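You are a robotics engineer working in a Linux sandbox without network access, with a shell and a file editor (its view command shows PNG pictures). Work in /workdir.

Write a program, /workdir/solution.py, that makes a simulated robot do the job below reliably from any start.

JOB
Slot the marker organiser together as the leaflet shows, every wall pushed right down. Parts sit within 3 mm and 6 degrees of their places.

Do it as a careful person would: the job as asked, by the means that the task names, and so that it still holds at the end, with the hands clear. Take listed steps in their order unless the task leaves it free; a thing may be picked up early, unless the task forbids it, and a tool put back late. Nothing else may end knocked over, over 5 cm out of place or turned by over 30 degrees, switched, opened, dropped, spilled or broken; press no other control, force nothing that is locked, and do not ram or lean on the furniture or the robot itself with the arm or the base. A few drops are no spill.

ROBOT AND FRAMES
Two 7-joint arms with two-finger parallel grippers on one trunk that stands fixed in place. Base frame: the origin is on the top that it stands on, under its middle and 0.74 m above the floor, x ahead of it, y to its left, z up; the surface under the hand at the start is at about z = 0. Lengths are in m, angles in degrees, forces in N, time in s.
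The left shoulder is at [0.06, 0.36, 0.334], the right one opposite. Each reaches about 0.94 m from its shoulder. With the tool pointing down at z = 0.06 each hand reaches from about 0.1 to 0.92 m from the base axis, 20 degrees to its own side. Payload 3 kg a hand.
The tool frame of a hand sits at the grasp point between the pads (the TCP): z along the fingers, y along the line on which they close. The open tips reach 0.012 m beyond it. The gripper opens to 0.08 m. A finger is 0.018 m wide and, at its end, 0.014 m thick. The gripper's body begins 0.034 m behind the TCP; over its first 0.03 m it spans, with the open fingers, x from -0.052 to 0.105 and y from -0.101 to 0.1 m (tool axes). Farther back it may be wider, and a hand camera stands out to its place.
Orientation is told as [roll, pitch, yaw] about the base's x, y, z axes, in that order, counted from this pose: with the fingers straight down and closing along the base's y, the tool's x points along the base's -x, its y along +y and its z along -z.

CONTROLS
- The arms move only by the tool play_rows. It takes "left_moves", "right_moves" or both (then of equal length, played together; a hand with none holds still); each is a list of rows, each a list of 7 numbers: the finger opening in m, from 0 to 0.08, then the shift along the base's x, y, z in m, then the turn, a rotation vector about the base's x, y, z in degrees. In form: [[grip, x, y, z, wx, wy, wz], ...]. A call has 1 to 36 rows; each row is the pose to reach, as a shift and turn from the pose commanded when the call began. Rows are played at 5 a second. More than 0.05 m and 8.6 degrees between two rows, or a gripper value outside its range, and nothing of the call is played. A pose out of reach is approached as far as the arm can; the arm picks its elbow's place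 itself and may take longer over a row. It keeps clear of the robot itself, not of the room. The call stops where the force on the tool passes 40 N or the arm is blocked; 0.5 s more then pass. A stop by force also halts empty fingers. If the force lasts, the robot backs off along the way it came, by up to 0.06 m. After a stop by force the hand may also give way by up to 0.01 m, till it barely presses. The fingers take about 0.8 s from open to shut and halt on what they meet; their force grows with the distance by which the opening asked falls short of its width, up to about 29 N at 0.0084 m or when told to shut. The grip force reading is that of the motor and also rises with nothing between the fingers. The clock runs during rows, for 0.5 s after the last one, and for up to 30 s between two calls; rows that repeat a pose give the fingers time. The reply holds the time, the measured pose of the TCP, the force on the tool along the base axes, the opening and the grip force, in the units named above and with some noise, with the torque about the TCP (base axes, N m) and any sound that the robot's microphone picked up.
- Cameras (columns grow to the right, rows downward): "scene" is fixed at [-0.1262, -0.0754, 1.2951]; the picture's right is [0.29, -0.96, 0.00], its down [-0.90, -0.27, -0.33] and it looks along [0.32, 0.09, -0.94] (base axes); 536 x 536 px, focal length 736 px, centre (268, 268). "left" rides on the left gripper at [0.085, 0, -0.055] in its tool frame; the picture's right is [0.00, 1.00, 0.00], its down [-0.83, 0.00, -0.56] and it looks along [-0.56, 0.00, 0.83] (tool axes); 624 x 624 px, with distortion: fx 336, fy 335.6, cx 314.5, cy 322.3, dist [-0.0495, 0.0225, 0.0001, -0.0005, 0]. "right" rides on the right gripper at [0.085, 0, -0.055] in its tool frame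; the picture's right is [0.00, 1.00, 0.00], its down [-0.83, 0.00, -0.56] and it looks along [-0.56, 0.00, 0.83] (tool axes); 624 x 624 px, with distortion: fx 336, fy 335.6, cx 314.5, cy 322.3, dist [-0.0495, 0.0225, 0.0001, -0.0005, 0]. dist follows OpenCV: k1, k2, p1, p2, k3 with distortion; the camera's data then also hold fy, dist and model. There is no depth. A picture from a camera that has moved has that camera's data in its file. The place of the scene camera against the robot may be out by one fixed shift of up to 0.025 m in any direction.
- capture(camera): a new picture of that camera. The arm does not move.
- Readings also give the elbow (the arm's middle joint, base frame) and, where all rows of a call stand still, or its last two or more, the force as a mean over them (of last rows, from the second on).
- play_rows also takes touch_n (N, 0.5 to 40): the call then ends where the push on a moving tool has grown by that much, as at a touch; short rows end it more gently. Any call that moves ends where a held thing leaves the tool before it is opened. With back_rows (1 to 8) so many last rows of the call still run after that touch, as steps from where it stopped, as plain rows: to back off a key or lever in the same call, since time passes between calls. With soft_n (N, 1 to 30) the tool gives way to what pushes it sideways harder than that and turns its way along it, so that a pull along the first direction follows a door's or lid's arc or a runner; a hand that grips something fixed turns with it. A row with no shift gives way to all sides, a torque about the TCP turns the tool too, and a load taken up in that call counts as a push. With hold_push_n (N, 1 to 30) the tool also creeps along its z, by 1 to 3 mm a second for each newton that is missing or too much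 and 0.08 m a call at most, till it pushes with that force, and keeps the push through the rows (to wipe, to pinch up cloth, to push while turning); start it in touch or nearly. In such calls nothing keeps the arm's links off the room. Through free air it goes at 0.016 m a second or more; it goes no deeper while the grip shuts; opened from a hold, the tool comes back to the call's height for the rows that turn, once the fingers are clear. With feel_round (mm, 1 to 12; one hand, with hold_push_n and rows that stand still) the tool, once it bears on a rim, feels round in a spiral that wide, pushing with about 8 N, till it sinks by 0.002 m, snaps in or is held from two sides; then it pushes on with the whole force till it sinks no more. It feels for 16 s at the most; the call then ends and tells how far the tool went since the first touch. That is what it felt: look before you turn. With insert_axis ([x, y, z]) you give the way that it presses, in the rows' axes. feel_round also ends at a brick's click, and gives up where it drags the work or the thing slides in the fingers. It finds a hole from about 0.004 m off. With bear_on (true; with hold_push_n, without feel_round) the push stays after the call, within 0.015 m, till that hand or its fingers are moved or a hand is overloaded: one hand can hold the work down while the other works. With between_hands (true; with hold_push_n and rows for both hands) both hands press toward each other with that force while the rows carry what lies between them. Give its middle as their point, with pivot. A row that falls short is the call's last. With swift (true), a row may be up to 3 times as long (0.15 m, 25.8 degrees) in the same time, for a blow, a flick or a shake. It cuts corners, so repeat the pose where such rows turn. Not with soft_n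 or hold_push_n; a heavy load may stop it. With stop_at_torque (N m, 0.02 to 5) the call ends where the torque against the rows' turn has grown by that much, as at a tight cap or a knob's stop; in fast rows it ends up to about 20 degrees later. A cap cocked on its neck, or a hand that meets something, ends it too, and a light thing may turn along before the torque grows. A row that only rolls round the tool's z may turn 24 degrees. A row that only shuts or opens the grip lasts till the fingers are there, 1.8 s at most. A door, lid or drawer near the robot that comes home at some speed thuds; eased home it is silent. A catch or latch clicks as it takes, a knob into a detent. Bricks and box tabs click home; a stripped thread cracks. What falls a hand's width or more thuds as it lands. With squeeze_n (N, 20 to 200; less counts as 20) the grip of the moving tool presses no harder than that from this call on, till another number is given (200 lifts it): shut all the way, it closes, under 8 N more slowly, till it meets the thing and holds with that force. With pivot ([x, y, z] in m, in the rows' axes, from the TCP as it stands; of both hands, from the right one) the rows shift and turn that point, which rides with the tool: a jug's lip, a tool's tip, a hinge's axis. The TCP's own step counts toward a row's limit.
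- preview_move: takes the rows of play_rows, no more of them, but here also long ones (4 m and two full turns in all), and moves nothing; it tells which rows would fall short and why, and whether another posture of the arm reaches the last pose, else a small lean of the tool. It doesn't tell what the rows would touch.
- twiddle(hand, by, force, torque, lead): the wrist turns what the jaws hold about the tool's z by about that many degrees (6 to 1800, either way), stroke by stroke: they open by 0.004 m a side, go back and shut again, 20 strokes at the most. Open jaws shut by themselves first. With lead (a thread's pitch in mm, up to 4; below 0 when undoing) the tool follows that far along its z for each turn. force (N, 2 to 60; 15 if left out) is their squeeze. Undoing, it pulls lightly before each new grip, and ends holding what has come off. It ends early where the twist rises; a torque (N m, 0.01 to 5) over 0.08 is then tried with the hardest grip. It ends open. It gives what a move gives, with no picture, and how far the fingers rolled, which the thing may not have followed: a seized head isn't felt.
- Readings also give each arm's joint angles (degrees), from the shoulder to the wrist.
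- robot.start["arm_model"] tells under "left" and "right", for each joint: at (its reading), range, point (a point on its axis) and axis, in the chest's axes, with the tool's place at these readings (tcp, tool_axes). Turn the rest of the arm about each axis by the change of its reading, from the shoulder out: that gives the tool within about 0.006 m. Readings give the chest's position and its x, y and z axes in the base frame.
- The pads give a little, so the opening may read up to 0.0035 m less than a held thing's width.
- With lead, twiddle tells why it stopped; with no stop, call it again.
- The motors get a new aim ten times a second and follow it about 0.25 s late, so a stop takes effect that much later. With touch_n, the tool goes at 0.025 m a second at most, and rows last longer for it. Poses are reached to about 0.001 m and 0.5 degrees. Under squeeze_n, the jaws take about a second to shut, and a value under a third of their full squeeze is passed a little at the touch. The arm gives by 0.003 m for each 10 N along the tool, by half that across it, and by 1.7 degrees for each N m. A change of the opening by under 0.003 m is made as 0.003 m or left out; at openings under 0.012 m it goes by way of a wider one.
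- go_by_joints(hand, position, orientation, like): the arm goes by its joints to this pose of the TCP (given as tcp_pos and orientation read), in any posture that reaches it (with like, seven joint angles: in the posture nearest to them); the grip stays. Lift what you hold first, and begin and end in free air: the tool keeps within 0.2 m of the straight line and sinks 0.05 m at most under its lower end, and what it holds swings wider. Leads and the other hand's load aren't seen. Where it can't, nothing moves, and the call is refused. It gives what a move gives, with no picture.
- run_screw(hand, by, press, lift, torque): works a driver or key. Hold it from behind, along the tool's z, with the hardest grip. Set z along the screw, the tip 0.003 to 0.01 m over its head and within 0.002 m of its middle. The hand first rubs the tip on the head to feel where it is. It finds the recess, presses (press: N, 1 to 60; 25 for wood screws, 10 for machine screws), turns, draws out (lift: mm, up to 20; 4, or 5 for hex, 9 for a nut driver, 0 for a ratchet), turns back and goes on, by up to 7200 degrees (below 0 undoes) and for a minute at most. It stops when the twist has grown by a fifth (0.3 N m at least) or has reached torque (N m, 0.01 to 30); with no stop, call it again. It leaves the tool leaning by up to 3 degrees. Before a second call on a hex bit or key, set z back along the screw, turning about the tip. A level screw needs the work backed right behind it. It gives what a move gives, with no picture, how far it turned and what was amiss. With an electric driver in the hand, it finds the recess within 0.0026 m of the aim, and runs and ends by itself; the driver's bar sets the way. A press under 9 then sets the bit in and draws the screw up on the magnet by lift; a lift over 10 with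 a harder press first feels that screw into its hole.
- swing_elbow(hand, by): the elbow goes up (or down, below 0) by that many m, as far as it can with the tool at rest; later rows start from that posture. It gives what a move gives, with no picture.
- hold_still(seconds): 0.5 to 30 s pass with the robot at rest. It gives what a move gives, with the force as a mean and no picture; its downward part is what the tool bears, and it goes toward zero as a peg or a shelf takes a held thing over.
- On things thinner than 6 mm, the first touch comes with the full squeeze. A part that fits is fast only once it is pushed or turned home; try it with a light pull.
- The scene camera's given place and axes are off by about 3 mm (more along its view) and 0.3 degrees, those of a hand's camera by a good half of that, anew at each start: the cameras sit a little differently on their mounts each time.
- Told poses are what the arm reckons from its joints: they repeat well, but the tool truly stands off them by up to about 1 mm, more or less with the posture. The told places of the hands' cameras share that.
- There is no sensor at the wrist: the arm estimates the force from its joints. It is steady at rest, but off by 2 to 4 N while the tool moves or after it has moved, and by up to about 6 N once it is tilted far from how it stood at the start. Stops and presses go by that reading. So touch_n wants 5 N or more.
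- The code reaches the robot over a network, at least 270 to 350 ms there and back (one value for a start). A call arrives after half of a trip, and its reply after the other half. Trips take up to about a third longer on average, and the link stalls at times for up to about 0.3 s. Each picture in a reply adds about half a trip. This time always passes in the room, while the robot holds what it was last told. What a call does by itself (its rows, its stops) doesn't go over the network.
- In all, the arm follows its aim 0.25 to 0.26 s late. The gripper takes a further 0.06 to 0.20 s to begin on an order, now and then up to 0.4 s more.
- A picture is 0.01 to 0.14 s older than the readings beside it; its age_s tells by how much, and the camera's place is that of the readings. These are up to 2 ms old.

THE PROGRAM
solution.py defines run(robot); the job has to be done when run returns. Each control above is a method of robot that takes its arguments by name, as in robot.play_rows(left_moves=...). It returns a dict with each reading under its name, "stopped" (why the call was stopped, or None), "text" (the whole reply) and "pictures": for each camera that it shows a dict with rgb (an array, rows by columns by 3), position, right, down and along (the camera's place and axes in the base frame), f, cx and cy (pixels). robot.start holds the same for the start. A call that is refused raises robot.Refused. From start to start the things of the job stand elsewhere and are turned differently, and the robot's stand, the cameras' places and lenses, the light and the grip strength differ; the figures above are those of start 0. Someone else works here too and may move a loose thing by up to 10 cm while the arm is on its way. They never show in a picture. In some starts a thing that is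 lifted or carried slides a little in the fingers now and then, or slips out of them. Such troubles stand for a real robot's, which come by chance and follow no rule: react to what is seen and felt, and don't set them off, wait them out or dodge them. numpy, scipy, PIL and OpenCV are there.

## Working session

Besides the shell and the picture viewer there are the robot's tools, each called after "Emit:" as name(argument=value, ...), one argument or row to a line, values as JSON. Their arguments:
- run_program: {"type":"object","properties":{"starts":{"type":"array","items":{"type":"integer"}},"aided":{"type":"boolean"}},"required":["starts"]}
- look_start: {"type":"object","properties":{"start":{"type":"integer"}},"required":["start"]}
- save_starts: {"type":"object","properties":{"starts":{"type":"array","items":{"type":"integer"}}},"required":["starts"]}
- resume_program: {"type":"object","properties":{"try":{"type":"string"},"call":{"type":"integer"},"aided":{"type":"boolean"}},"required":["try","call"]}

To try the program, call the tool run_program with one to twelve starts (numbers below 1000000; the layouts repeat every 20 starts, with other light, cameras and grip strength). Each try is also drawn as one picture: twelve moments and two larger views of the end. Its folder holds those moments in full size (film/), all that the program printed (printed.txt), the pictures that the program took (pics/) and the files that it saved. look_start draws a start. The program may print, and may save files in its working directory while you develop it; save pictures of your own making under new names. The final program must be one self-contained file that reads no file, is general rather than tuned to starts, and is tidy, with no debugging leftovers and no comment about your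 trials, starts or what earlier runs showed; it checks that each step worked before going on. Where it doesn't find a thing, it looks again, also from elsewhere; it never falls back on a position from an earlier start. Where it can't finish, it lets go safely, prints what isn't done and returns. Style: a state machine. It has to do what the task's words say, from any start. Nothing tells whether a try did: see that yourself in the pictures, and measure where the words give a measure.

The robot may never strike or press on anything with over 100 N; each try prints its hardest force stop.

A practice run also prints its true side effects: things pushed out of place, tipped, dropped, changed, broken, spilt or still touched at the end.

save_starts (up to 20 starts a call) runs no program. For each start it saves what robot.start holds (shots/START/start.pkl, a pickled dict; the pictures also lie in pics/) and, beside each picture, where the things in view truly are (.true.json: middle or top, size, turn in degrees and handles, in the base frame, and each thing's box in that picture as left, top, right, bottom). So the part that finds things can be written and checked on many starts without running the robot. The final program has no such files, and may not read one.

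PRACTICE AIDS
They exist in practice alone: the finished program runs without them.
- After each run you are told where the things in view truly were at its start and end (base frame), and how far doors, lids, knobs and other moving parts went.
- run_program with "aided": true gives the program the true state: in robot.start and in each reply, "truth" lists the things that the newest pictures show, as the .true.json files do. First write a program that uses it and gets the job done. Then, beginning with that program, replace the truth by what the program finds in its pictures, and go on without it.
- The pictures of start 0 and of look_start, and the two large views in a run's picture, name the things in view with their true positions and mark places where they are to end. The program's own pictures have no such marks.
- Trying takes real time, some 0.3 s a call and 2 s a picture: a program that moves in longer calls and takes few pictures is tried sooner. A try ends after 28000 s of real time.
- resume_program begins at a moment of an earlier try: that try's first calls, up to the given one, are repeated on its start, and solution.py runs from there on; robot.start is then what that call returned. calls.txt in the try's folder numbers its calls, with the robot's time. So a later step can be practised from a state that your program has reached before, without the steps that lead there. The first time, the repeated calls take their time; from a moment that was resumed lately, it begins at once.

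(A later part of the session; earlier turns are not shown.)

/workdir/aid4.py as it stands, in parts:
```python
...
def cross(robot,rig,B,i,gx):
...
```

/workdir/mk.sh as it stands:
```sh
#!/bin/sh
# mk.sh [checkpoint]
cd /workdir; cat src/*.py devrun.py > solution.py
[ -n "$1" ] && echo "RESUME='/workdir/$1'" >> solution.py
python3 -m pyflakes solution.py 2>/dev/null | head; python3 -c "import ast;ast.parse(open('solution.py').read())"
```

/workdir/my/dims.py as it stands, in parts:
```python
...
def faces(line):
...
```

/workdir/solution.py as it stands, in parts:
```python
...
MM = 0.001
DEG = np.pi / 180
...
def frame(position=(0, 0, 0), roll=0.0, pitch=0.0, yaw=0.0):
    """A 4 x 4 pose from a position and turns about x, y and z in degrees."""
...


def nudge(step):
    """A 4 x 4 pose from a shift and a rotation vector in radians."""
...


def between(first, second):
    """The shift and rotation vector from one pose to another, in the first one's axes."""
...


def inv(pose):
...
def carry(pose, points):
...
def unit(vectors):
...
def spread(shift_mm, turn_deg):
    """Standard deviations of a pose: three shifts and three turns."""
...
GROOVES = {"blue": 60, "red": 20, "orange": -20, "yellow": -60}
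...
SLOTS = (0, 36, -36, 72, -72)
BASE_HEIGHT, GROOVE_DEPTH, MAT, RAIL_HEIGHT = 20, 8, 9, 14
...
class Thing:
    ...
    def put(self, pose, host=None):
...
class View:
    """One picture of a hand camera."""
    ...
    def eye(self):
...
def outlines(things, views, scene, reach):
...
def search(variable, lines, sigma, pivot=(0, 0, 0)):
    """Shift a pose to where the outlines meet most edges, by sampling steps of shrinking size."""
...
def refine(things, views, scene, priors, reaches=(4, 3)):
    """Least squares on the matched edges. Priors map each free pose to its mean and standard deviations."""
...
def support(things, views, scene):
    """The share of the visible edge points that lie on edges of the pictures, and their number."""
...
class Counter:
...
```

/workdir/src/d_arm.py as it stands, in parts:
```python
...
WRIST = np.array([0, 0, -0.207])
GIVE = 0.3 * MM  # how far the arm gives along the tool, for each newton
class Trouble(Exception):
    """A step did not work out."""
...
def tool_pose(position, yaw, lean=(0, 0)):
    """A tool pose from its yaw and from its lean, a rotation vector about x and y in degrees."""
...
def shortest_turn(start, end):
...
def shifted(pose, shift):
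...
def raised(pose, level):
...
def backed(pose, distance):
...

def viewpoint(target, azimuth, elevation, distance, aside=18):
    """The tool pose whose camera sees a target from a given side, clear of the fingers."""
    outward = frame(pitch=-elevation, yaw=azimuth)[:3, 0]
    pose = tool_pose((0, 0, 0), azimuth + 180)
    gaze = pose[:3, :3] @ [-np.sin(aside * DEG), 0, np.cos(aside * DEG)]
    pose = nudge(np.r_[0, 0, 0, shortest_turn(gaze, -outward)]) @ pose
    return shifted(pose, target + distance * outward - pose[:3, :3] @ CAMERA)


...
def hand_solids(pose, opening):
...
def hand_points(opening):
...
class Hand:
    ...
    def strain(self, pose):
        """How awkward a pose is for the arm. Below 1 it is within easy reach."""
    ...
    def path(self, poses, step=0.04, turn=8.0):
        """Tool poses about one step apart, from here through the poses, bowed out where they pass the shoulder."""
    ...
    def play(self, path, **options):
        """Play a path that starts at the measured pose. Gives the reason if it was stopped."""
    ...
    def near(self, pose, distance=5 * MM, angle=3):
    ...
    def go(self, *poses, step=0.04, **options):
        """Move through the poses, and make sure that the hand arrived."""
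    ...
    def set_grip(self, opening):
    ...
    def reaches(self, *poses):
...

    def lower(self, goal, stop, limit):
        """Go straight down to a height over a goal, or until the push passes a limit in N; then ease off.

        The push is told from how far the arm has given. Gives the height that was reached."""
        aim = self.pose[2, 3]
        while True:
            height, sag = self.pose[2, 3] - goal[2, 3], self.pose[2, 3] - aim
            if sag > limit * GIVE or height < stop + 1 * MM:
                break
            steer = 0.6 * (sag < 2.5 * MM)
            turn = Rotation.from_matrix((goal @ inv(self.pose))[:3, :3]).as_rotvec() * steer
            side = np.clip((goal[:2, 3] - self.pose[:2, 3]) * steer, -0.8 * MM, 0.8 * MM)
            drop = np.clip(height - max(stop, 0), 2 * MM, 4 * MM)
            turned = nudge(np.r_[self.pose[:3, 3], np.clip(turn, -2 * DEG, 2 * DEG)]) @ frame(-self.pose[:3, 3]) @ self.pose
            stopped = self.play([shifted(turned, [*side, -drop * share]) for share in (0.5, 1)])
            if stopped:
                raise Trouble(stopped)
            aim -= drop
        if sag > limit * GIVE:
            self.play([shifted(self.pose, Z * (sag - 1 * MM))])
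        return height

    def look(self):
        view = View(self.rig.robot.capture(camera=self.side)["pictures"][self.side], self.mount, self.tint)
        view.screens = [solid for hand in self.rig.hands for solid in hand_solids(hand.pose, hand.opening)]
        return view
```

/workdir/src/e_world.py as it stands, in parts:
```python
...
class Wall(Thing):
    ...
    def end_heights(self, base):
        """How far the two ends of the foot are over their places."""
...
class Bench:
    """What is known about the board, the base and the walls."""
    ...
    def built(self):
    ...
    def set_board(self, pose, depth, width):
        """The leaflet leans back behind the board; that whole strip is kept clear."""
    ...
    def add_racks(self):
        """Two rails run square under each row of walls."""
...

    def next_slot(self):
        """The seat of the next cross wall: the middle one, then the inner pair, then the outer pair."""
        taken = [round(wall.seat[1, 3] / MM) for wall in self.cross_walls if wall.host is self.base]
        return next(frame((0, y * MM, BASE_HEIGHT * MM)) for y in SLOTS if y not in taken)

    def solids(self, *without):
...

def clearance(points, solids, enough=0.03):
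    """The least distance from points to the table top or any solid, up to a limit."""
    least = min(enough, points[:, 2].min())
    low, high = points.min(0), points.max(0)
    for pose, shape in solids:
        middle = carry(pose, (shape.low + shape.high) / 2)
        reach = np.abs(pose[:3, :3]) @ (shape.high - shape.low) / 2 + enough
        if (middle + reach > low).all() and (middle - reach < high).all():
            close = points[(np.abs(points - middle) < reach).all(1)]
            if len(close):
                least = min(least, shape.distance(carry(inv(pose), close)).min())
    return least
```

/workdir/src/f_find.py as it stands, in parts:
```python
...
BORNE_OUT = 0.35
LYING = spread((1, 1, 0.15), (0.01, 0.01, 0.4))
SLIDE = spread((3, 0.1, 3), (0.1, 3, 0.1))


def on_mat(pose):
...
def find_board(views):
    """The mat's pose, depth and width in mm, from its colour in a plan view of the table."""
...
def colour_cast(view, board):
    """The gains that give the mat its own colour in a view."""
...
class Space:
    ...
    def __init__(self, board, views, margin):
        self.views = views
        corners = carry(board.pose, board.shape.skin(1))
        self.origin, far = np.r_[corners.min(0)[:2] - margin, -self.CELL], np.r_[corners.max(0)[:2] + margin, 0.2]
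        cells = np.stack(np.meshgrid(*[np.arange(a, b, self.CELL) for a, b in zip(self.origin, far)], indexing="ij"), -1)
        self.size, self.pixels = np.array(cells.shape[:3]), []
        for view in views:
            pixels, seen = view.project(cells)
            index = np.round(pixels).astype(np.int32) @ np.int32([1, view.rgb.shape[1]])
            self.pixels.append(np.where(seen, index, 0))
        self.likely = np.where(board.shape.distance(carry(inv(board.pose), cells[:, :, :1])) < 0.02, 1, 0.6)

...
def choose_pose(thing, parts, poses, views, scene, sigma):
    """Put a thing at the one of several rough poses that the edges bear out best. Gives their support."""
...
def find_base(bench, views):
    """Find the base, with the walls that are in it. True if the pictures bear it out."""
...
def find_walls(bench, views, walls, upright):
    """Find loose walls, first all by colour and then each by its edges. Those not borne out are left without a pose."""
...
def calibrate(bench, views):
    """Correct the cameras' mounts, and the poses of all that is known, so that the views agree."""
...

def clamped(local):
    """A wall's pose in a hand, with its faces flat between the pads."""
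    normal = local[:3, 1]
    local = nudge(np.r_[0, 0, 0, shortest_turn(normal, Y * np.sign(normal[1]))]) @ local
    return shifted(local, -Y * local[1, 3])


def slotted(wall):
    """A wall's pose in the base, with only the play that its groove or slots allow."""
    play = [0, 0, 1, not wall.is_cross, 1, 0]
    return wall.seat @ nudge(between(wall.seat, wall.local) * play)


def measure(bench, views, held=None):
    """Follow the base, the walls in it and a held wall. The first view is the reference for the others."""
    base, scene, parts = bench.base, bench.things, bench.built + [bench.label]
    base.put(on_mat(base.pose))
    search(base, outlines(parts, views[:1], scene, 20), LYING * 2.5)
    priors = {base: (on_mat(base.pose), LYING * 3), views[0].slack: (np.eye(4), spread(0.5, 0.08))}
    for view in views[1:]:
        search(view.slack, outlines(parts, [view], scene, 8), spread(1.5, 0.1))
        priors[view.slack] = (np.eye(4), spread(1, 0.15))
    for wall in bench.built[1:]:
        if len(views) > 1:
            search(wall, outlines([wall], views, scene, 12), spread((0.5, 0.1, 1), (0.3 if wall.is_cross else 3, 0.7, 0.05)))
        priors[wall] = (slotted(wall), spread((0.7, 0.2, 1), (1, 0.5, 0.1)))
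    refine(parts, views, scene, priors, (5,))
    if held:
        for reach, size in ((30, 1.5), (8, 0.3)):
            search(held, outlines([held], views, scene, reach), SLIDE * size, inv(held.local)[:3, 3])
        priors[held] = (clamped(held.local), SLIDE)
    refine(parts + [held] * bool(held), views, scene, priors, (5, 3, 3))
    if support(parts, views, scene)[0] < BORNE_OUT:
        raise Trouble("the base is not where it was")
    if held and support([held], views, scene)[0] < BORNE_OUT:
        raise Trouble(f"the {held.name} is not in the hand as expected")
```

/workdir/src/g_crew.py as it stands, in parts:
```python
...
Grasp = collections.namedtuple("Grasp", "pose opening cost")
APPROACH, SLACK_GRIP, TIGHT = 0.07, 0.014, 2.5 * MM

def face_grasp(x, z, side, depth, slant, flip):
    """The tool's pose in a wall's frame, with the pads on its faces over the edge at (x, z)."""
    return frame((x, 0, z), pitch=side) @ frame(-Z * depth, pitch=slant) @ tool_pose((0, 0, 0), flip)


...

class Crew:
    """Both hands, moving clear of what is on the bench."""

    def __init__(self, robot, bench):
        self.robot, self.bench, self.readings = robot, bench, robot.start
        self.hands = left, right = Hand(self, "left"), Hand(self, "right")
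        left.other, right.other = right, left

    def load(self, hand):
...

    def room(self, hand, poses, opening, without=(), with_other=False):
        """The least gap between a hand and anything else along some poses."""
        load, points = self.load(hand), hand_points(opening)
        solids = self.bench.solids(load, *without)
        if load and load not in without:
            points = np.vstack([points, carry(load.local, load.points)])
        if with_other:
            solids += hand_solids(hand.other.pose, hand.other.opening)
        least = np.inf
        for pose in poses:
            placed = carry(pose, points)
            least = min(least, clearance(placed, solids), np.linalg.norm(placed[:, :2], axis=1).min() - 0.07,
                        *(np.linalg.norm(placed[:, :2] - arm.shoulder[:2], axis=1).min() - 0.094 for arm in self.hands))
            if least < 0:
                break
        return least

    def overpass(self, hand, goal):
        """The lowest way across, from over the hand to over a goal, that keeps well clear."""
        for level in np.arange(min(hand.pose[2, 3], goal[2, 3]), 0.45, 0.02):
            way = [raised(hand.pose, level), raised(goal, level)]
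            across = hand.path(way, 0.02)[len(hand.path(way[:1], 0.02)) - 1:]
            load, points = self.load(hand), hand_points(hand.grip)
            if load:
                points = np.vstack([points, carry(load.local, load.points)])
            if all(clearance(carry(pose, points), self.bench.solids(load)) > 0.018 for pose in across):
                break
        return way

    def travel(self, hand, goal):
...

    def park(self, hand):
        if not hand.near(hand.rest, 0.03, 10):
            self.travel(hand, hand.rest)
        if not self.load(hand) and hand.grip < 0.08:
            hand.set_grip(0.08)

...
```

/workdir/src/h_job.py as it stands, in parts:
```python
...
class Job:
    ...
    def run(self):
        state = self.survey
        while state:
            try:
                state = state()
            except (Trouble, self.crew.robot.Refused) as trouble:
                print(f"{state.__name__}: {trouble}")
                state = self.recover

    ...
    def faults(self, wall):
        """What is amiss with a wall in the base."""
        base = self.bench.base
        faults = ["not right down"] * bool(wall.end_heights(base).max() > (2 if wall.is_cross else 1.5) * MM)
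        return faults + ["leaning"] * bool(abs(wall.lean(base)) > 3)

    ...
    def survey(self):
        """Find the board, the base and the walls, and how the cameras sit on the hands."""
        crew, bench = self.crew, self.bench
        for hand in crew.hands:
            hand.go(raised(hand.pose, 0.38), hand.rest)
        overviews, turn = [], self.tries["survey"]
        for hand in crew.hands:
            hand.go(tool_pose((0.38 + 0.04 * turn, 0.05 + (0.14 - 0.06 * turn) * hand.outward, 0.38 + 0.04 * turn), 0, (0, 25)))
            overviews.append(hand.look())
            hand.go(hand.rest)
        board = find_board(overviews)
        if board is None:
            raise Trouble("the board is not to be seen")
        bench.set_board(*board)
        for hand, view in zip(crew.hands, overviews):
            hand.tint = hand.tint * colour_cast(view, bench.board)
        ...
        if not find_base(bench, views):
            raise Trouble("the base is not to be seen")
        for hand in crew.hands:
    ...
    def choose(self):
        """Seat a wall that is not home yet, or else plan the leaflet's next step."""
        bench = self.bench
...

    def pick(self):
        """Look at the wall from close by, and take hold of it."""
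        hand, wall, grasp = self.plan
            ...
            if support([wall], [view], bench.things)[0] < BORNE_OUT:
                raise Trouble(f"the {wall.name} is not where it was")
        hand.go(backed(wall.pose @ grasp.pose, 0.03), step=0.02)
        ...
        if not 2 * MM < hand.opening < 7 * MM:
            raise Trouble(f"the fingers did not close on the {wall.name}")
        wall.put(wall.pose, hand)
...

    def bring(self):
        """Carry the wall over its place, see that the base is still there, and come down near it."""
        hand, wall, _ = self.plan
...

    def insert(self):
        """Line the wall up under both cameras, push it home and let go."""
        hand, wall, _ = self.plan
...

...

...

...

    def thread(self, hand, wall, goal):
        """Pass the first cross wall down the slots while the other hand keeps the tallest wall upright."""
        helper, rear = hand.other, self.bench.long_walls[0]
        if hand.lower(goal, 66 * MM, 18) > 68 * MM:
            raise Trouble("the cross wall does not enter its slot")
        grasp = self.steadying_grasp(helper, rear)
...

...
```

View /workdir/my/c.png

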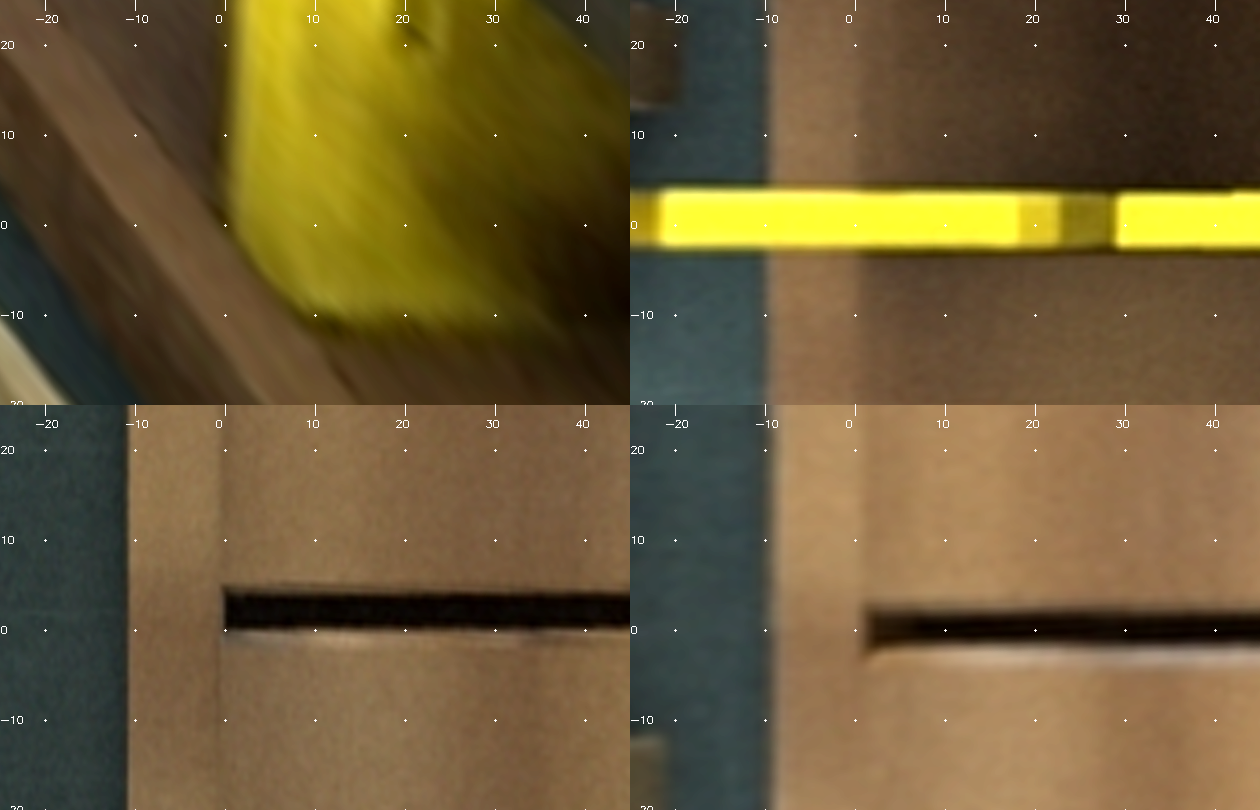

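```bash
cd /workdir; python3 - <<'EOF'
s=open('src/d_arm.py').read()
a=s.index("    def lower("); b=s.index("    def look(")
s=s[:a]+'''    def wiggle(self):
        """Shift a little to each side, keeping up the push."""
        pose = self.pose
        ways = [unit(pose[:3, axis] * [1, 1, 0]) * size * MM for axis, size in ((0, 1.6), (1, 1.0))]
        self.play([shifted(pose, way * side) for way in ways for side in (1, 1, -1, -1, -1, 0)])

    def lower(self, goal, stop, limit):
        """Go straight down to a height over a goal, wiggling where it sticks, until the push passes a limit in N.

        The push is told from how far the arm has given. Gives the height that was reached."""
        aim, wiggled = self.pose[2, 3], []
        while True:
            pose = self.pose
            height, sag = pose[2, 3] - goal[2, 3], pose[2, 3] - aim
            if height < stop + 1 * MM:
                break
            if sag > 7 * GIVE and height > 1.5 * MM and not any(
                    abs(height - before) < 1.5 * MM and sag < pushed + 7 * GIVE for before, pushed in wiggled):
                wiggled.append((height, sag))
                self.wiggle()
            elif sag > limit * GIVE:
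                break
            else:
                steer = 0.6 * (sag < 2 * MM and not wiggled)
                turn = np.clip(Rotation.from_matrix((goal @ inv(pose))[:3, :3]).as_rotvec() * 0.6, -2 * DEG, 2 * DEG)
                side = np.clip((goal[:2, 3] - pose[:2, 3]) * steer, -0.8 * MM, 0.8 * MM)
                drop = np.clip(height - max(stop, 0), 2 * MM, 4 * MM if sag < 1.5 * MM else 2 * MM)
                pose[:3, :3] = Rotation.from_rotvec(turn * (sag < 2 * MM)).as_matrix() @ pose[:3, :3]
                self.play([shifted(pose, [*side, -drop * share]) for share in (0.5, 1)])
                aim -= drop
            if self.rig.readings["stopped"]:
                raise Trouble(self.rig.readings["stopped"])
        if sag > 7 * GIVE:
            self.play([shifted(self.pose, Z * (sag - 1 * MM))])
        return height

'''+s[b:]
s=s.replace("def viewpoint(target, azimuth, elevation, distance, aside=18):","def viewpoint(target, azimuth, elevation, distance, aside=18, spin=0):").replace("azimuth + 180)","azimuth + 180 + spin)")
open('src/d_arm.py','w').write(s)

s=open('src/f_find.py').read()
a=s.index("def clamped("); b=s.index("def slotted")
s=s[:a]+'''def clamped(local):
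    """A wall's pose in a hand as the pads allow it, and how freely it may have slid from there."""
    normal = local[:3, 1]
    if abs(normal[1]) < 0.7:
        return local, spread((3, 2, 1), (3, 2, 6))
    local = nudge(np.r_[0, 0, 0, shortest_turn(normal, Y * np.sign(normal[1]))]) @ local
    return shifted(local, -Y * local[1, 3]), spread((3, 0.1, 3), (0.1, 3, 0.1))


def seek_held(held, views, scene):
    """Find roughly how a wall has slid in the hand. Gives the prior for refining that."""
    for reach, size in ((30, 1.5), (8, 0.3)):
        search(held, outlines([held], views, scene, reach), clamped(held.local)[1] * size, inv(held.local)[:3, 3])
    return {held: clamped(held.local)}


'''+s[b:]
s=s.replace('''        for reach, size in ((30, 1.5), (8, 0.3)):
            search(held, outlines([held], views, scene, reach), SLIDE * size, inv(held.local)[:3, 3])
        priors[held] = (clamped(held.local), SLIDE)
''','''        priors |= seek_held(held, views, scene)
''').replace("SLIDE = spread((3, 0.1, 3), (0.1, 3, 0.1))\n","").replace("+ margin, 0.2]","+ margin, 0.24]")
s+='''

def measure_held(bench, views, held):
    """Follow a held wall, from the holding hand's view and from others."""
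    priors = seek_held(held, views, bench.things) | {view.slack: (np.eye(4), spread(0.5, 0.08)) for view in views}
    refine([held], views, bench.things, priors, (5, 3, 3))
    if support([held], views, bench.things)[0] < BORNE_OUT:
        raise Trouble(f"the {held.name} is not in the hand as expected")


def take_stock(bench, views):
    """Check all that is known against new pictures, and find again what has moved."""
    base, parts = bench.base, bench.built + [bench.label]
    if choose_pose(base, parts, [on_mat(base.pose)], views, bench.things, LYING * 3) < BORNE_OUT:
        before = base.pose
        if not find_base(bench, views):
            base.put(before)
            return False
    refine(parts + bench.loose, views, bench.things, {view.slack: (np.eye(4), spread(0.7, 0.1)) for view in views})
    missing = [wall for wall in bench.long_walls + bench.cross_walls if wall.local is None]
    for wall in bench.walls:
        before, host = wall.pose, wall.host
        if support([wall], views, bench.things)[1] > 60:
            share = choose_pose(wall, [wall], [before], views, bench.things, spread((1.5, 1, 1), (2, 1, 0.7)))
            wall.put(wall.pose, host)
            if share < BORNE_OUT:
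                missing.append(wall)
    hosts = {wall: wall.host for wall in missing if wall.host is not base}
    if missing:
        find_walls(bench, views, missing, upright=False)
    for wall in missing:
        if wall.local is not None:
            wall.put(wall.pose, hosts.get(wall))
    return all(wall.local is not None for wall in missing)
'''
open('src/f_find.py','w').write(s)

s=open('src/e_world.py').read()
s=s.replace('''    def next_slot(self):
        """The seat of the next cross wall: the middle one, then the inner pair, then the outer pair."""
        taken = [round(wall.seat[1, 3] / MM) for wall in self.cross_walls if wall.host is self.base]
        return next(frame((0, y * MM, BASE_HEIGHT * MM)) for y in SLOTS if y not in taken)
''','''    def due(self):
        """The walls that can fill the leaflet's next place, with that place as their seat."""
        walls = [wall for wall in self.long_walls if wall.host is not self.base][:1]
        if not walls:
            walls = [wall for wall in self.cross_walls if wall.host is not self.base]
            taken = [round(wall.seat[1, 3] / MM) for wall in self.cross_walls if wall.host is self.base]
            for wall in walls:
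                wall.seat = next(frame((0, y * MM, BASE_HEIGHT * MM)) for y in SLOTS if y not in taken)
        return walls

    def adopt(self, wall):
        """Count a wall as in the base if it stands in its own groove or slots, however high."""
        for pose in [wall.pose] + [wall.pose @ frame(yaw=180)] * (not wall.is_cross):
            local = inv(self.base.pose) @ pose
            miss = np.abs(between(wall.seat, local))
            if (miss < np.r_[8 * MM, 4 * MM, wall.entry - 2 * MM, np.radians([14, 10, 4])]).all():
                wall.host, wall.local = self.base, local
        return wall.host is self.base
''')
open('src/e_world.py','w').write(s)

s=open('src/g_crew.py').read()
a=s.index("def face_grasp("); b=s.index("class Crew")
s=s[:a]+'''def face_grasp(x, z, side, depth, slant, flip, skew=0):
    """The tool's pose in a wall's frame, with the pads on its faces over the edge at (x, z)."""
    return frame((x, 0, z), pitch=side) @ frame(-Z * depth, roll=skew, pitch=slant) @ tool_pose((0, 0, 0), flip)


def top_grasps(wall, balance=None):
    """Grasps over the top edge, the better the nearer they are to a place along it."""
    places = (40, 0, -40) if wall.is_cross else (0, 18, -18, 54, -54, 78, -78)
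    balance = places[0] * MM if balance is None else balance
    return [Grasp(face_grasp(x * MM, wall.height(x * MM), 0, depth * MM, slant, flip), 0.018,
                  abs(x * MM - balance) / 0.03 + abs(slant) / 15 + (11 - depth) / 8)
            for x, depth, slant, flip in itertools.product(places, (11, 7, 4, 2), (0, 10, -10, 20, -20), (0, 180))]


def rim_grasps(wall):
    """Grasps all round the rim of a wall that has fallen, also with the pads askew to its faces."""
    rim = [(x * MM, z, side) for x in (0, 40, -40, 64, -64) for z, side in ((wall.height(x * MM), 0), (0, 180))]
    rim += [(x, wall.height(x) * share, 90 * np.sign(x)) for x in (wall.shape.low[0], wall.shape.high[0])
            for share in (0.25, 0.5, 0.75)]
    lean = np.sign(wall.pose[2, 1])
    return [Grasp(face_grasp(x, z, side, depth * MM, slant, flip, -skew * lean), 0.018 + skew * 0.3 * MM,
                  1 + abs(x) / 0.05 + abs(slant) / 30 + (8 - depth) / 6 + skew / 6)
            for (x, z, side), depth, slant, flip, skew
            in itertools.product(rim, (8, 2), (0, 25, -25, 50, -50), (0, 180), (0, 12, 24))]


def edge_grasps(wall):
    """Grasps across a lying wall, from its foot to its top edge."""
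    up, grasps = np.sign(wall.pose[2, 1]), []
    slope = np.arctan2(wall.height(0.01) - wall.height(0), 0.01) / 2
    for x, beyond, flip in itertools.product((0, -40, -10, 10) if wall.is_cross else (54, -54, 18, -18), (5, 2, -0.7), (0, 180)):
        height = wall.height(x * MM)
        middle = frame((x * MM, up * (10 - beyond) * MM, height / 2), pitch=-slope / DEG)
        if height < 0.078:
            grasps.append(Grasp(middle @ frame(roll=-90 * up) @ tool_pose((0, 0, 0), flip), min(height + 0.012, 0.08),
                                3 + (5 - beyond) / 5))
    return grasps


def end_grasps(wall):
    """Grasps over the upper part of either end, with the camera on top."""
    return [Grasp(face_grasp(end * wall.shape.high[0], wall.height(0) - 14 * MM, 90 * end, 2 * MM, -slant * end,
                             90 - 90 * end), 0.03, slant / 15)
            for slant, end in itertools.product((5, 15, 25), (1, -1))]


def is_across(hold):
    """Whether a hold is by a wall's edges rather than by its faces."""
    return abs(hold[1, 1]) < 0.7


def squared(hold):
    """A hold as it is once the fingers have shut."""
    return inv(clamped(inv(hold))[0])


def meeting_poses(holds, place):
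    """Poses of a wall at a place, in which a left and a right hand that hold it each lean to their own side."""
    across = unit(carry(holds[0], WRIST) - carry(holds[1], WRIST))
    down = sum(hold[:3, 2] - 0.2 * hold[:3, 0] for hold in holds)
    up = unit(across * (down @ across) - down)
    pose = np.eye(4)
    pose[:3, :3] = [np.cross(across, up), across, up]
    pose = pose @ frame(-(holds[0][:3, 3] + holds[1][:3, 3]) / 2)
    return [frame(place, pitch=pitch, yaw=yaw) @ pose for pitch in (0, -25, 25) for yaw in (0, 20, -20)]


'''+s[b:]
a=s.index("    def room("); b=s.index("    def overpass")
s=s[:a]+'''    def points(self, hand, opening):
        load = self.load(hand)
        return np.vstack([hand_points(opening)] + ([carry(load.local, load.points)] if load else []))

    def has_room(self, points, poses, gap, without=(), besides=()):
        """Whether points that ride on a tool keep a gap from the bench, the robot's feet and further solids."""
        solids = self.bench.solids(*without) + list(besides)
        posts = [((0, 0), 0.07)] + [(hand.shoulder[:2], 0.094) for hand in self.hands]
        for pose in poses:
            placed = carry(pose, points)
            if clearance(placed, solids) < gap or any(
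                    np.linalg.norm(placed[:, :2] - post, axis=1).min() < radius + gap for post, radius in posts):
                return False
        return True

    def can_look_from(self, hand, pose):
        return hand.strain(pose) < 0.97 and self.has_room(hand_points(0.08), [pose], 0.02, (),
                                                          hand_solids(hand.other.pose, hand.other.opening))

'''+s[b:]
s=s.replace('''        for level in np.arange(min(hand.pose[2, 3], goal[2, 3]), 0.45, 0.02):
''','''        points, solids = self.points(hand, hand.grip), self.bench.solids(self.load(hand))
        for level in min(hand.pose[2, 3], goal[2, 3]) + np.arange(0, 0.3, 0.02):
''').replace('''            load, points = self.load(hand), hand_points(hand.grip)
            if load:
                points = np.vstack([points, carry(load.local, load.points)])
            if all(clearance(carry(pose, points), self.bench.solids(load)) > 0.018 for pose in across):''','''            if all(clearance(carry(pose, points), solids) > 0.018 for pose in across):''')
a=s.index("    def park(")
s=s[:a]+'''    def withdraw(self, hand):
        """Back an empty hand out from among things, the way it went in."""
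        if not self.has_room(hand_points(hand.grip), [hand.pose], 0.015):
            if hand.grip < SLACK_GRIP:
                hand.set_grip(max(SLACK_GRIP, min(hand.opening + 0.008, 0.08)))
            hand.play(hand.path([backed(hand.pose, APPROACH)], 0.02))

    def park(self, hand):
        if not hand.near(hand.rest, 0.03, 10):
            self.travel(hand, hand.rest)

    def tour(self, hand, target, sights):
        """Pictures of a target from those of the sights (azimuth, elevation, distance) that a hand can get to."""
        views = []
        for sight in sights:
            poses = (viewpoint(target, *sight, spin=spin) for spin in (0, 25, -25))
            pose = next((pose for pose in poses if self.can_look_from(hand, pose)), None)
            if pose is not None:
                hand.grip = 0.08
                hand.play(hand.path([*self.overpass(hand, pose), pose]))
                views.append(hand.look())
        return views

    def watch(self, hand, target, azimuth, elevation):
        """Bring a hand's camera to where it sees a target from the hand's own side."""
        hand.grip = 0.08
        for turn, rise, distance in sorted(itertools.product((0, -10, 10, -20, -30), (0, 10, 20), (0.3, 0.34)),
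                                           key=lambda change: abs(change[0]) + change[1] + 300 * change[2]):
            pose = viewpoint(target, (azimuth + turn) * hand.outward, elevation + rise, distance, 25)
            if self.can_look_from(hand, pose) and hand.reaches(*self.overpass(hand, pose), pose):
                return self.travel(hand, pose)
        raise Trouble(f"the {hand.side} hand has nowhere to watch from")
'''
open('src/g_crew.py','w').write(s)
EOF
cat > src/h_plan.py <<'EOF'


# ---------------------------------------------------------------- choosing hands and grasps

Plan = collections.namedtuple("Plan", "hand wall grasp")
Meeting = collections.namedtuple("Meeting", "pose grasp")


class Planner:
    """Works out which hand takes a wall, and how, so that it can be brought to its seat."""

    def __init__(self, crew):
        self.crew, self.bench = crew, crew.bench

    def tool_at(self, wall, hold, height):
        """Where the tool is when a wall, held in a given way, is at a height over its seat."""
        return self.bench.base.pose @ frame(Z * height) @ wall.seat @ hold

    def needs_helper(self, wall):
        """Until one cross wall is in, the long walls can tip in their grooves."""
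        return wall.is_cross and not any(other.host is self.bench.base for other in self.bench.cross_walls)

    def can_take(self, hand, wall, grasp, besides=()):
        poses = [backed(wall.pose @ grasp.pose, way) for way in (0, 0.003, 0.02, 0.045, APPROACH)]
        points, without = hand_points(grasp.opening), [wall] * is_across(grasp.pose)
        if is_across(grasp.pose) and not self.crew.has_room(points, [poses.pop(0)], 0.3 * MM, without):
            return False
        return (poses[0][2, 2] < 0.1 and hand.strain(poses[0]) < 1 and hand.strain(poses[-1]) < 1
                and self.crew.has_room(points, poses, TIGHT, without, besides))

    def can_insert(self, hand, wall, hold):
        poses = [self.tool_at(wall, hold, height) for height in (0, 0.02, 0.11)]
        return (not is_across(hold) and poses[0][2, 2] < -0.85 and max(map(hand.strain, poses)) < 1
                and self.crew.has_room(hand_points(SLACK_GRIP), poses, TIGHT, [wall])
                and (not self.needs_helper(wall) or self.steadying_grasp(hand.other, wall, hold) is not None))

    def steadying_grasp(self, helper, wall, hold, steadied=None):
        """A grasp on a long wall's end, on the helper's side and clear of the hand that holds a cross wall."""
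        steadied = steadied or self.bench.long_walls[0]
        worker = [solid for height in (0.01, 0.07) for solid in hand_solids(self.tool_at(wall, hold, height), 0.004)]
        return next((grasp for grasp in end_grasps(steadied) if (steadied.pose @ grasp.pose)[1, 2] * helper.outward < 0
                     and self.can_take(helper, steadied, grasp, worker)), None)

    def meeting(self, giver, wall, hold):
        """Where and how the other hand can take a wall over so as to insert it, or None."""
        taker, place = giver.other, carry(self.bench.base.pose, (0.06, 0, 0.24))
        giving = [solid for opening in (0.004, 0.08) for solid in hand_solids(hold, opening)]
        for grasp in sorted(top_grasps(wall), key=lambda grasp: grasp.cost):
            way = [backed(grasp.pose, distance) for distance in (0, 0.03, 0.06, 0.1)]
            if all(clearance(carry(pose, hand_points(grasp.opening)), giving, floor=-1) > 6 * MM for pose in way) \
                    and self.can_insert(taker, wall, grasp.pose):
                holds = [hold, grasp.pose][::int(giver.outward)]
                for pose in meeting_poses(holds, place):
                    if all(hand.strain(pose @ tool) < 0.9 and self.crew.has_room(hand_points(0.08), [pose @ tool], 0.015, [wall])
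                           for hand, tool in ((giver, hold), (taker, grasp.pose), (taker, way[-1]))):
                        return Meeting(pose, grasp)
        return None

    def previewed(self, hand, wall, grasp, onward):
        """Whether the robot itself expects to reach a grasp and the poses that follow it."""
        self.crew.park(hand.other)
        pose = wall.pose @ grasp.pose
        over = backed(pose, APPROACH)
        return hand.reaches(*self.crew.overpass(hand, over), over, pose, *onward)

    def best(self, walls, grasps):
        """The best hand, wall and grasp, or None. A wall changes hands only if it has to."""
        def cost(plan):
            pose, seated = plan.wall.pose @ plan.grasp.pose, self.tool_at(plan.wall, plan.grasp.pose, 0)
            return (plan.grasp.cost + 2 * np.linalg.norm(pose[:2, 3] - seated[:2, 3]) + 2 * (1 + pose[2, 2])
                    + max(plan.hand.strain(pose), plan.hand.strain(seated), 0.7))

        plans = sorted((Plan(hand, wall, grasp) for wall in walls for grasp in grasps(wall) for hand in self.crew.hands
                        if (wall.pose @ grasp.pose)[2, 2] < -0.3), key=cost)
        can_take = functools.cache(lambda i: self.can_take(*plans[i]))
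        direct = (plan for i, plan in enumerate(plans)
                  if can_take(i) and self.can_insert(plan.hand, plan.wall, squared(plan.grasp.pose)))
        for hand, wall, grasp in itertools.islice(direct, 10):
            seated = self.tool_at(wall, squared(grasp.pose), 0)
            over = [shifted(pose, Z * 0.12) for pose in (wall.pose @ grasp.pose, seated) if wall.host is None]
            if self.previewed(hand, wall, grasp, over + [seated]):
                return Plan(hand, wall, grasp)
        indirect = (plan for i, plan in enumerate(plans) if plan.wall.host is None and can_take(i))
        for hand, wall, grasp in itertools.islice(indirect, 40):
            meeting = self.meeting(hand, wall, squared(grasp.pose))
            if meeting and self.previewed(hand, wall, grasp, [shifted(wall.pose @ grasp.pose, Z * 0.12),
                                                              meeting.pose @ squared(grasp.pose)]):
                return Plan(hand, wall, grasp)
        return None
EOF
git mv src/h_job.py src/i_job.py 2>/dev/null || mv src/h_job.py src/i_job.py
cat > src/i_job.py <<'EOF'


# ---------------------------------------------------------------- the job

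class Job:
    """The state machine. Each state is a method that gives the next state; any trouble leads to recover."""

    def __init__(self, robot):
        self.bench = Bench()
        self.crew = Crew(robot, self.bench)
        self.planner = Planner(self.crew)
        self.plan = self.focus = None
        self.tries = collections.Counter()

    def run(self):
        state = self.survey
        while state:
            try:
                state = state()
            except (Trouble, self.crew.robot.Refused) as trouble:
                print(f"{state.__name__}: {trouble}")
                state = None if state == self.finish else self.recover

    def faults(self, wall):
        """What is amiss with a wall in the base."""
        base = self.bench.base
        faults = ["not right down"] * bool(wall.end_heights(base).max() > (2 if wall.is_cross else 1.5) * MM)
        return faults + ["leaning"] * bool(abs(wall.lean(base)) > 3)

    def tool_at(self, height):
        """Where the tool has to be for the held wall to be at a height over its seat."""
        return self.planner.tool_at(self.plan.wall, inv(self.plan.wall.local), height)

    def grip(self, hand, wall, grasp):
        """Move in from the approach, shut the fingers and check that they hold the wall."""
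        pose = wall.pose @ grasp.pose
        hand.go(backed(pose, 0.03), step=0.02)
        if is_across(grasp.pose):
            hand.play(hand.path([backed(pose, -1.5 * MM)], 0.01), touch_n=6)
            if not hand.near(pose):
                raise Trouble(f"the fingers do not get down beside the {wall.name}")
        else:
            hand.go(pose, step=0.02, touch_n=12)
        hand.set_grip(0)
        width = wall.height(grasp.pose[0, 3]) if is_across(grasp.pose) else 4 * MM
        if not max(2 * MM, width - 8 * MM) < hand.opening < grasp.opening - 1.5 * MM:
            raise Trouble(f"the fingers did not close on the {wall.name}")
        wall.put(wall.pose, hand)
        wall.local = clamped(wall.local)[0]
        self.plan = Plan(hand, wall, grasp)

    def survey(self):
        """Find the board, the base and the walls, and how the cameras sit on the hands."""
        crew, bench, again = self.crew, self.bench, self.tries["trouble", 0]
        overviews = []
        for hand in crew.hands:
            hand.go(raised(hand.pose, 0.38), hand.rest)
        for hand in crew.hands:
            place = 0.38 + 0.02 * again, 0.05 + (0.14 - 0.04 * again) * hand.outward, 0.38 + 0.03 * again
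            hand.go(tool_pose(place, 0, (0, 25)))
            overviews.append(hand.look())
            hand.go(hand.rest)
        board = find_board(overviews)
        if board is None:
            raise Trouble("the board is not to be seen")
        bench.set_board(*board)
        for hand, view in zip(crew.hands, overviews):
            hand.tint = hand.tint * colour_cast(view, bench.board)
        views = [View(view.picture, hand.mount, hand.tint) for hand, view in zip(crew.hands, overviews)]
        if not find_base(bench, views):
            raise Trouble("the base is not to be seen")
        for hand in crew.hands:
            side, far_end = 90 * hand.outward, carry(bench.board.pose, (-0.02, -0.2 * hand.outward, 0.03))
            views += crew.tour(hand, carry(bench.base.pose, Z * 0.02),
                               [(180, 75, 0.24), (-side, 70, 0.24), (0, 65, 0.24), (side, 70, 0.24)])
            views += crew.tour(hand, far_end, [(side, 80, 0.33), (180, 75, 0.33)])
            crew.park(hand)
        calibrate(bench, views)
        find_walls(bench, views, bench.long_walls + bench.cross_walls, upright=True)
        calibrate(bench, views)
        bench.add_racks()
        self.focus = bench.base.pose[:3, 3]
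        return self.choose if len(bench.walls) == len(GROOVES) + len(SLOTS) else self.look_again

    def choose(self):
        """Seat a wall that is not home yet, or else plan the leaflet's next step."""
        bench = self.bench
        for wall in bench.built[1:]:
            if self.faults(wall) and self.tries["seat", wall] < 3:
                self.tries["seat", wall] += 1
                ends = wall.end_heights(bench.base)
                balance = 0.054 * np.sign(ends[1] - ends[0]) if np.ptp(ends) > 1.5 * MM else None
                self.plan = self.planner.best([wall], lambda wall: top_grasps(wall, balance))
                if self.plan:
                    return self.pick
        if not bench.due():
            return self.finish
        walls = [wall for wall in bench.due() if wall.local is not None]
        fallen = [wall for wall in walls if wall.pose[2, 2] < 0.98]
        self.plan = (self.planner.best(fallen, lambda wall: top_grasps(wall) + rim_grasps(wall) + edge_grasps(wall))
                     or self.planner.best([wall for wall in walls if wall not in fallen], top_grasps))
        if self.plan is None:
            raise Trouble(f"there is no way to take the {bench.due()[0].name}")
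        return self.pick

    def pick(self):
        """Look at the wall from close by, and take hold of it."""
        hand, wall, grasp = self.plan
        bench, in_base = self.bench, wall.host is self.bench.base
        self.focus, hand.grip = carry(wall.pose, wall.points.mean(0)), grasp.opening
        self.crew.travel(hand, backed(wall.pose @ grasp.pose, APPROACH))
        view = hand.look()
        if in_base:
            measure(bench, [view])
        else:
            search(wall, outlines([wall], [view], bench.things, 12), spread((2, 1, 0.3), (1, 0.2, 0.3)))
            refine([wall], [view], bench.things, {wall: (wall.local, spread((1, 1, 0.3), (0.5, 0.2, 0.5)))})
            if support([wall], [view], bench.things)[0] < BORNE_OUT:
                raise Trouble(f"the {wall.name} is not where it was")
        self.grip(hand, wall, grasp)
        return self.insert if in_base else self.bring

    def hand_over(self):
        """Hold the wall out for the other hand to take by its top edge."""
        giver, wall, held_by = self.plan
        taker, meeting = giver.other, self.planner.meeting(giver, wall, inv(wall.local))
        if meeting is None:
            raise Trouble(f"the other hand cannot take the {wall.name}")
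        self.crew.travel(giver, meeting.pose @ inv(wall.local))
        views, taker.grip = [giver.look()], meeting.grasp.opening
        measure_held(self.bench, views, wall)
        for distance in (0.14, 0.08):
            self.crew.travel(taker, backed(wall.pose @ meeting.grasp.pose, distance))
            views.append(taker.look())
            measure_held(self.bench, views, wall)
        self.grip(taker, wall, meeting.grasp)
        giver.set_grip(held_by.opening)
        giver.go(backed(giver.pose, 0.1), step=0.02)
        self.crew.park(giver)
        return self.bring

    def bring(self):
        """Carry the wall over its place, see that the base is still there, and come down near it."""
        hand, wall, _ = self.plan
        if not self.planner.can_insert(hand, wall, inv(wall.local)) and self.planner.meeting(hand, wall, inv(wall.local)):
            return self.hand_over
        top = max(thing.local[2, 3] * (thing.host is not None) + thing.shape.high[2] for thing in self.bench.built)
        self.crew.travel(hand, self.tool_at(top - wall.seat[2, 3] + 0.025))
        self.focus = self.bench.base.pose[:3, 3]
        measure(self.bench, [hand.look()])
        if not wall.is_cross:
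            hand.go(self.tool_at(wall.entry + 0.025), step=0.02)
        return self.insert

    def insert(self):
        """Line the wall up under both cameras, push it home and let go."""
        hand, wall, _ = self.plan
        bench = self.bench

        def observe():
            measure(bench, [hand.look(), hand.other.look()], self.crew.load(hand))

        middle = carry(bench.base.pose @ wall.seat, Z * (0.07 if wall.is_cross else 0.03))
        self.crew.watch(hand.other, middle, *((80, 25) if wall.is_cross else (65, 35)))
        observe()
        if wall.end_heights(bench.base).min() > wall.entry:
            hand.go(self.tool_at(wall.entry + 12 * MM), self.tool_at(wall.entry + 6 * MM), step=0.02)
            observe()
            hand.go(self.tool_at(wall.entry + 2.5 * MM))
        if self.planner.needs_helper(wall) and wall.end_heights(bench.base).min() > 0.016:
            self.thread(hand, wall)
        hand.lower(self.tool_at(0), -6 * MM, 18 + 3 * self.tries["seat", wall])
        observe()
        if not bench.adopt(wall):
            raise Trouble(f"the {wall.name} does not go in")
        hand.set_grip(SLACK_GRIP)
        hand.go(backed(hand.pose, APPROACH))
        observe()
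        return self.choose

    def thread(self, hand, wall):
        """Pass the first cross wall down the slots while the other hand keeps the tallest wall upright."""
        helper, rear = hand.other, self.bench.long_walls[0]
        if hand.lower(self.tool_at(0), 66 * MM, 18) > 68 * MM:
            raise Trouble("the cross wall does not enter its slot")
        grasp = self.planner.steadying_grasp(helper, wall, inv(wall.local))
        if grasp is None:
            return
        pose = self.bench.base.pose @ rear.seat @ grasp.pose
        away = shifted(backed(pose, 0.1), Z * 0.03)
        helper.grip = grasp.opening
        helper.go(raised(away, helper.pose[2, 3]), away)
        helper.go(backed(pose, 0.03), pose, step=0.02)
        helper.set_grip(0.008)
        hand.lower(self.tool_at(0), 14 * MM, 18)
        helper.set_grip(grasp.opening)
        helper.go(backed(pose, 0.03), away, step=0.02)
        helper.grip = 0.08
        helper.go(shifted(away, Z * 0.05))

    def recover(self):
        """Get the hands clear after any trouble, keeping only a wall that is still held in free air."""
        crew, bench = self.crew, self.bench
        step = len(bench.built) - 1
        self.tries["trouble", step] += 1
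        if self.tries["trouble", step] > 7:
            return self.finish
        if self.focus is None:
            return self.survey
        for hand in sorted(crew.hands, key=lambda hand: crew.load(hand) is not None):
            wall = crew.load(hand)
            if wall:
                self.focus = carry(wall.pose, wall.points.mean(0))
                if hand.opening < 2 * MM:
                    wall.put(None)
                elif not bench.adopt(wall):
                    if not crew.has_room(carry(wall.local, wall.points), [hand.pose], 0.015, [wall]):
                        hand.go(shifted(hand.pose, Z * 0.03), step=0.01)
                    continue
            crew.withdraw(hand)
        return self.look_again

    def look_again(self):
        """Look round the place of the trouble, and then all over the board, till everything is found."""
        crew, bench = self.crew, self.bench
        free = [hand for hand in crew.hands if not crew.load(hand)]
        places = [np.r_[self.focus[:2], 0.04]] + [carry(bench.board.pose, (0, y, 0.04)) for y in (0, 0.22, -0.22)]
        views, turn = [hand.look() for hand in crew.hands if hand not in free], 15 * sum(self.tries.values())
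        for hand in free:
            crew.park(hand)
        for place in places:
            for hand in free:
                side = 90 * hand.outward
                sights = [(side - 40, 55, 0.32), (side + 40, 55, 0.32)]
                if len(free) > 1:
                    sights += [(180 + turn % 40 - 20, 75, 0.3), (side, 85, 0.3)]
                views += crew.tour(hand, place, sights)
                crew.park(hand)
            if take_stock(bench, views):
                break
        while any(bench.adopt(wall) for wall in bench.due() if wall in bench.loose):
            pass
        return self.choose if len(free) > 1 else self.bring

    def finish(self):
        """Put down anything still held, move both hands clear and say what is not done."""
        for hand in self.crew.hands:
            self.crew.withdraw(hand)
            self.crew.park(hand)


def run(robot):
    Job(robot).run()
EOF
python3 - <<'EOF'
s=open('/workdir/src/e_world.py').read()
s=s.replace("def clearance(points, solids, enough=0.03):","def clearance(points, solids, enough=0.03, floor=0):").replace("points[:, 2].min())\n    low","points[:, 2].min() - floor)\n    low")
open('/workdir/src/e_world.py','w').write(s)
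EOF
./mk.sh; wc -l solution.py
```

```text
1551 solution.py
```

Emit:
run_program(
  starts=[43],
  aided=true,
)

```text
start 43: the program ran to its end; ended at 334 s after 100 calls; force stops 0; side effects: none; picture: runs/029_start43/film.png
truly, at the start (base frame, m): yellow long wall middle [0.361, 0.172, 0.034], turned -90.0 degrees; orange long wall middle [0.237, 0.172, 0.041], turned -90.0 degrees; red long wall middle [0.423, 0.172, 0.048], turned -90.0 degrees; blue long wall middle [0.299, 0.172, 0.055], turned -90.0 degrees; sloping cross wall middle [0.315, -0.188, 0.052], turned 0.0 degrees; sloping cross wall middle [0.315, -0.228, 0.052], turned -180.0 degrees; sloping cross wall middle [0.315, -0.268, 0.052], turned 0.0 degrees; sloping cross wall middle [0.315, -0.308, 0.052], turned 0.0 degrees; sloping cross wall middle [0.315, -0.348, 0.052], turned -180.0 degrees; organiser leaflet middle [0.629, 0.07, 0.133], turned -91.0 degrees; organiser work board middle [0.355, -0.05, 0.012], turned -90.0 degrees; grooved organiser base middle [0.315, -0.05, 0.019], turned -90.0 degrees
truly, at the end (base frame, m): yellow long wall middle [0.361, 0.172, 0.034], turned -90.0 degrees; orange long wall middle [0.237, 0.172, 0.041], turned -90.0 degrees; red long wall middle [0.423, 0.172, 0.048], turned -90.0 degrees; blue long wall middle [0.299, 0.172, 0.055], turned -90.0 degrees; sloping cross wall middle [0.315, -0.188, 0.052], turned 0.0 degrees; sloping cross wall middle [0.315, -0.228, 0.052], turned -180.0 degrees; sloping cross wall middle [0.315, -0.268, 0.052], turned 0.0 degrees; sloping cross wall middle [0.315, -0.308, 0.052], turned 0.0 degrees; sloping cross wall middle [0.315, -0.348, 0.052], turned -180.0 degrees
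 wall in walls if wall not in fallen], top_grasps))
       ~~~~~~~~~~~~~~~~~^^^^^^^^^^^^^^^^^^^^^^^^^^^^^^^^^^^^^^^^^^^^^^^^^^^^^^^^^^^^
  File "solution.py", line 1224, in best
    for hand, wall, grasp in itertools.islice(direct, 10):
                             ~~~~~~~~~~~~~~~~^^^^^^^^^^^^
  File "solution.py", line 1223, in <genexpr>
    if can_take(i) and self.can_insert(plan.hand, plan.wall, squared(plan.grasp.pose)))
       ~~~~~~~~^^^
  File "solution.py", line 1221, in <lambda>
    can_take = functools.cache(lambda i: self.can_take(*plans[i]))
                                         ~~~~~~~~~~~~~^^^^^^^^^^^
  File "solution.py", line 1171, in can_take
    points, without = hand_points(grasp.opening), [wall] * is_across(grasp.pose)
                                                  ~~~~~~~^~~~~~~~~~~~~~~~~~~~~~~
TypeError: can't multiply sequence by non-int of type 'numpy.bool'

 look_again
```

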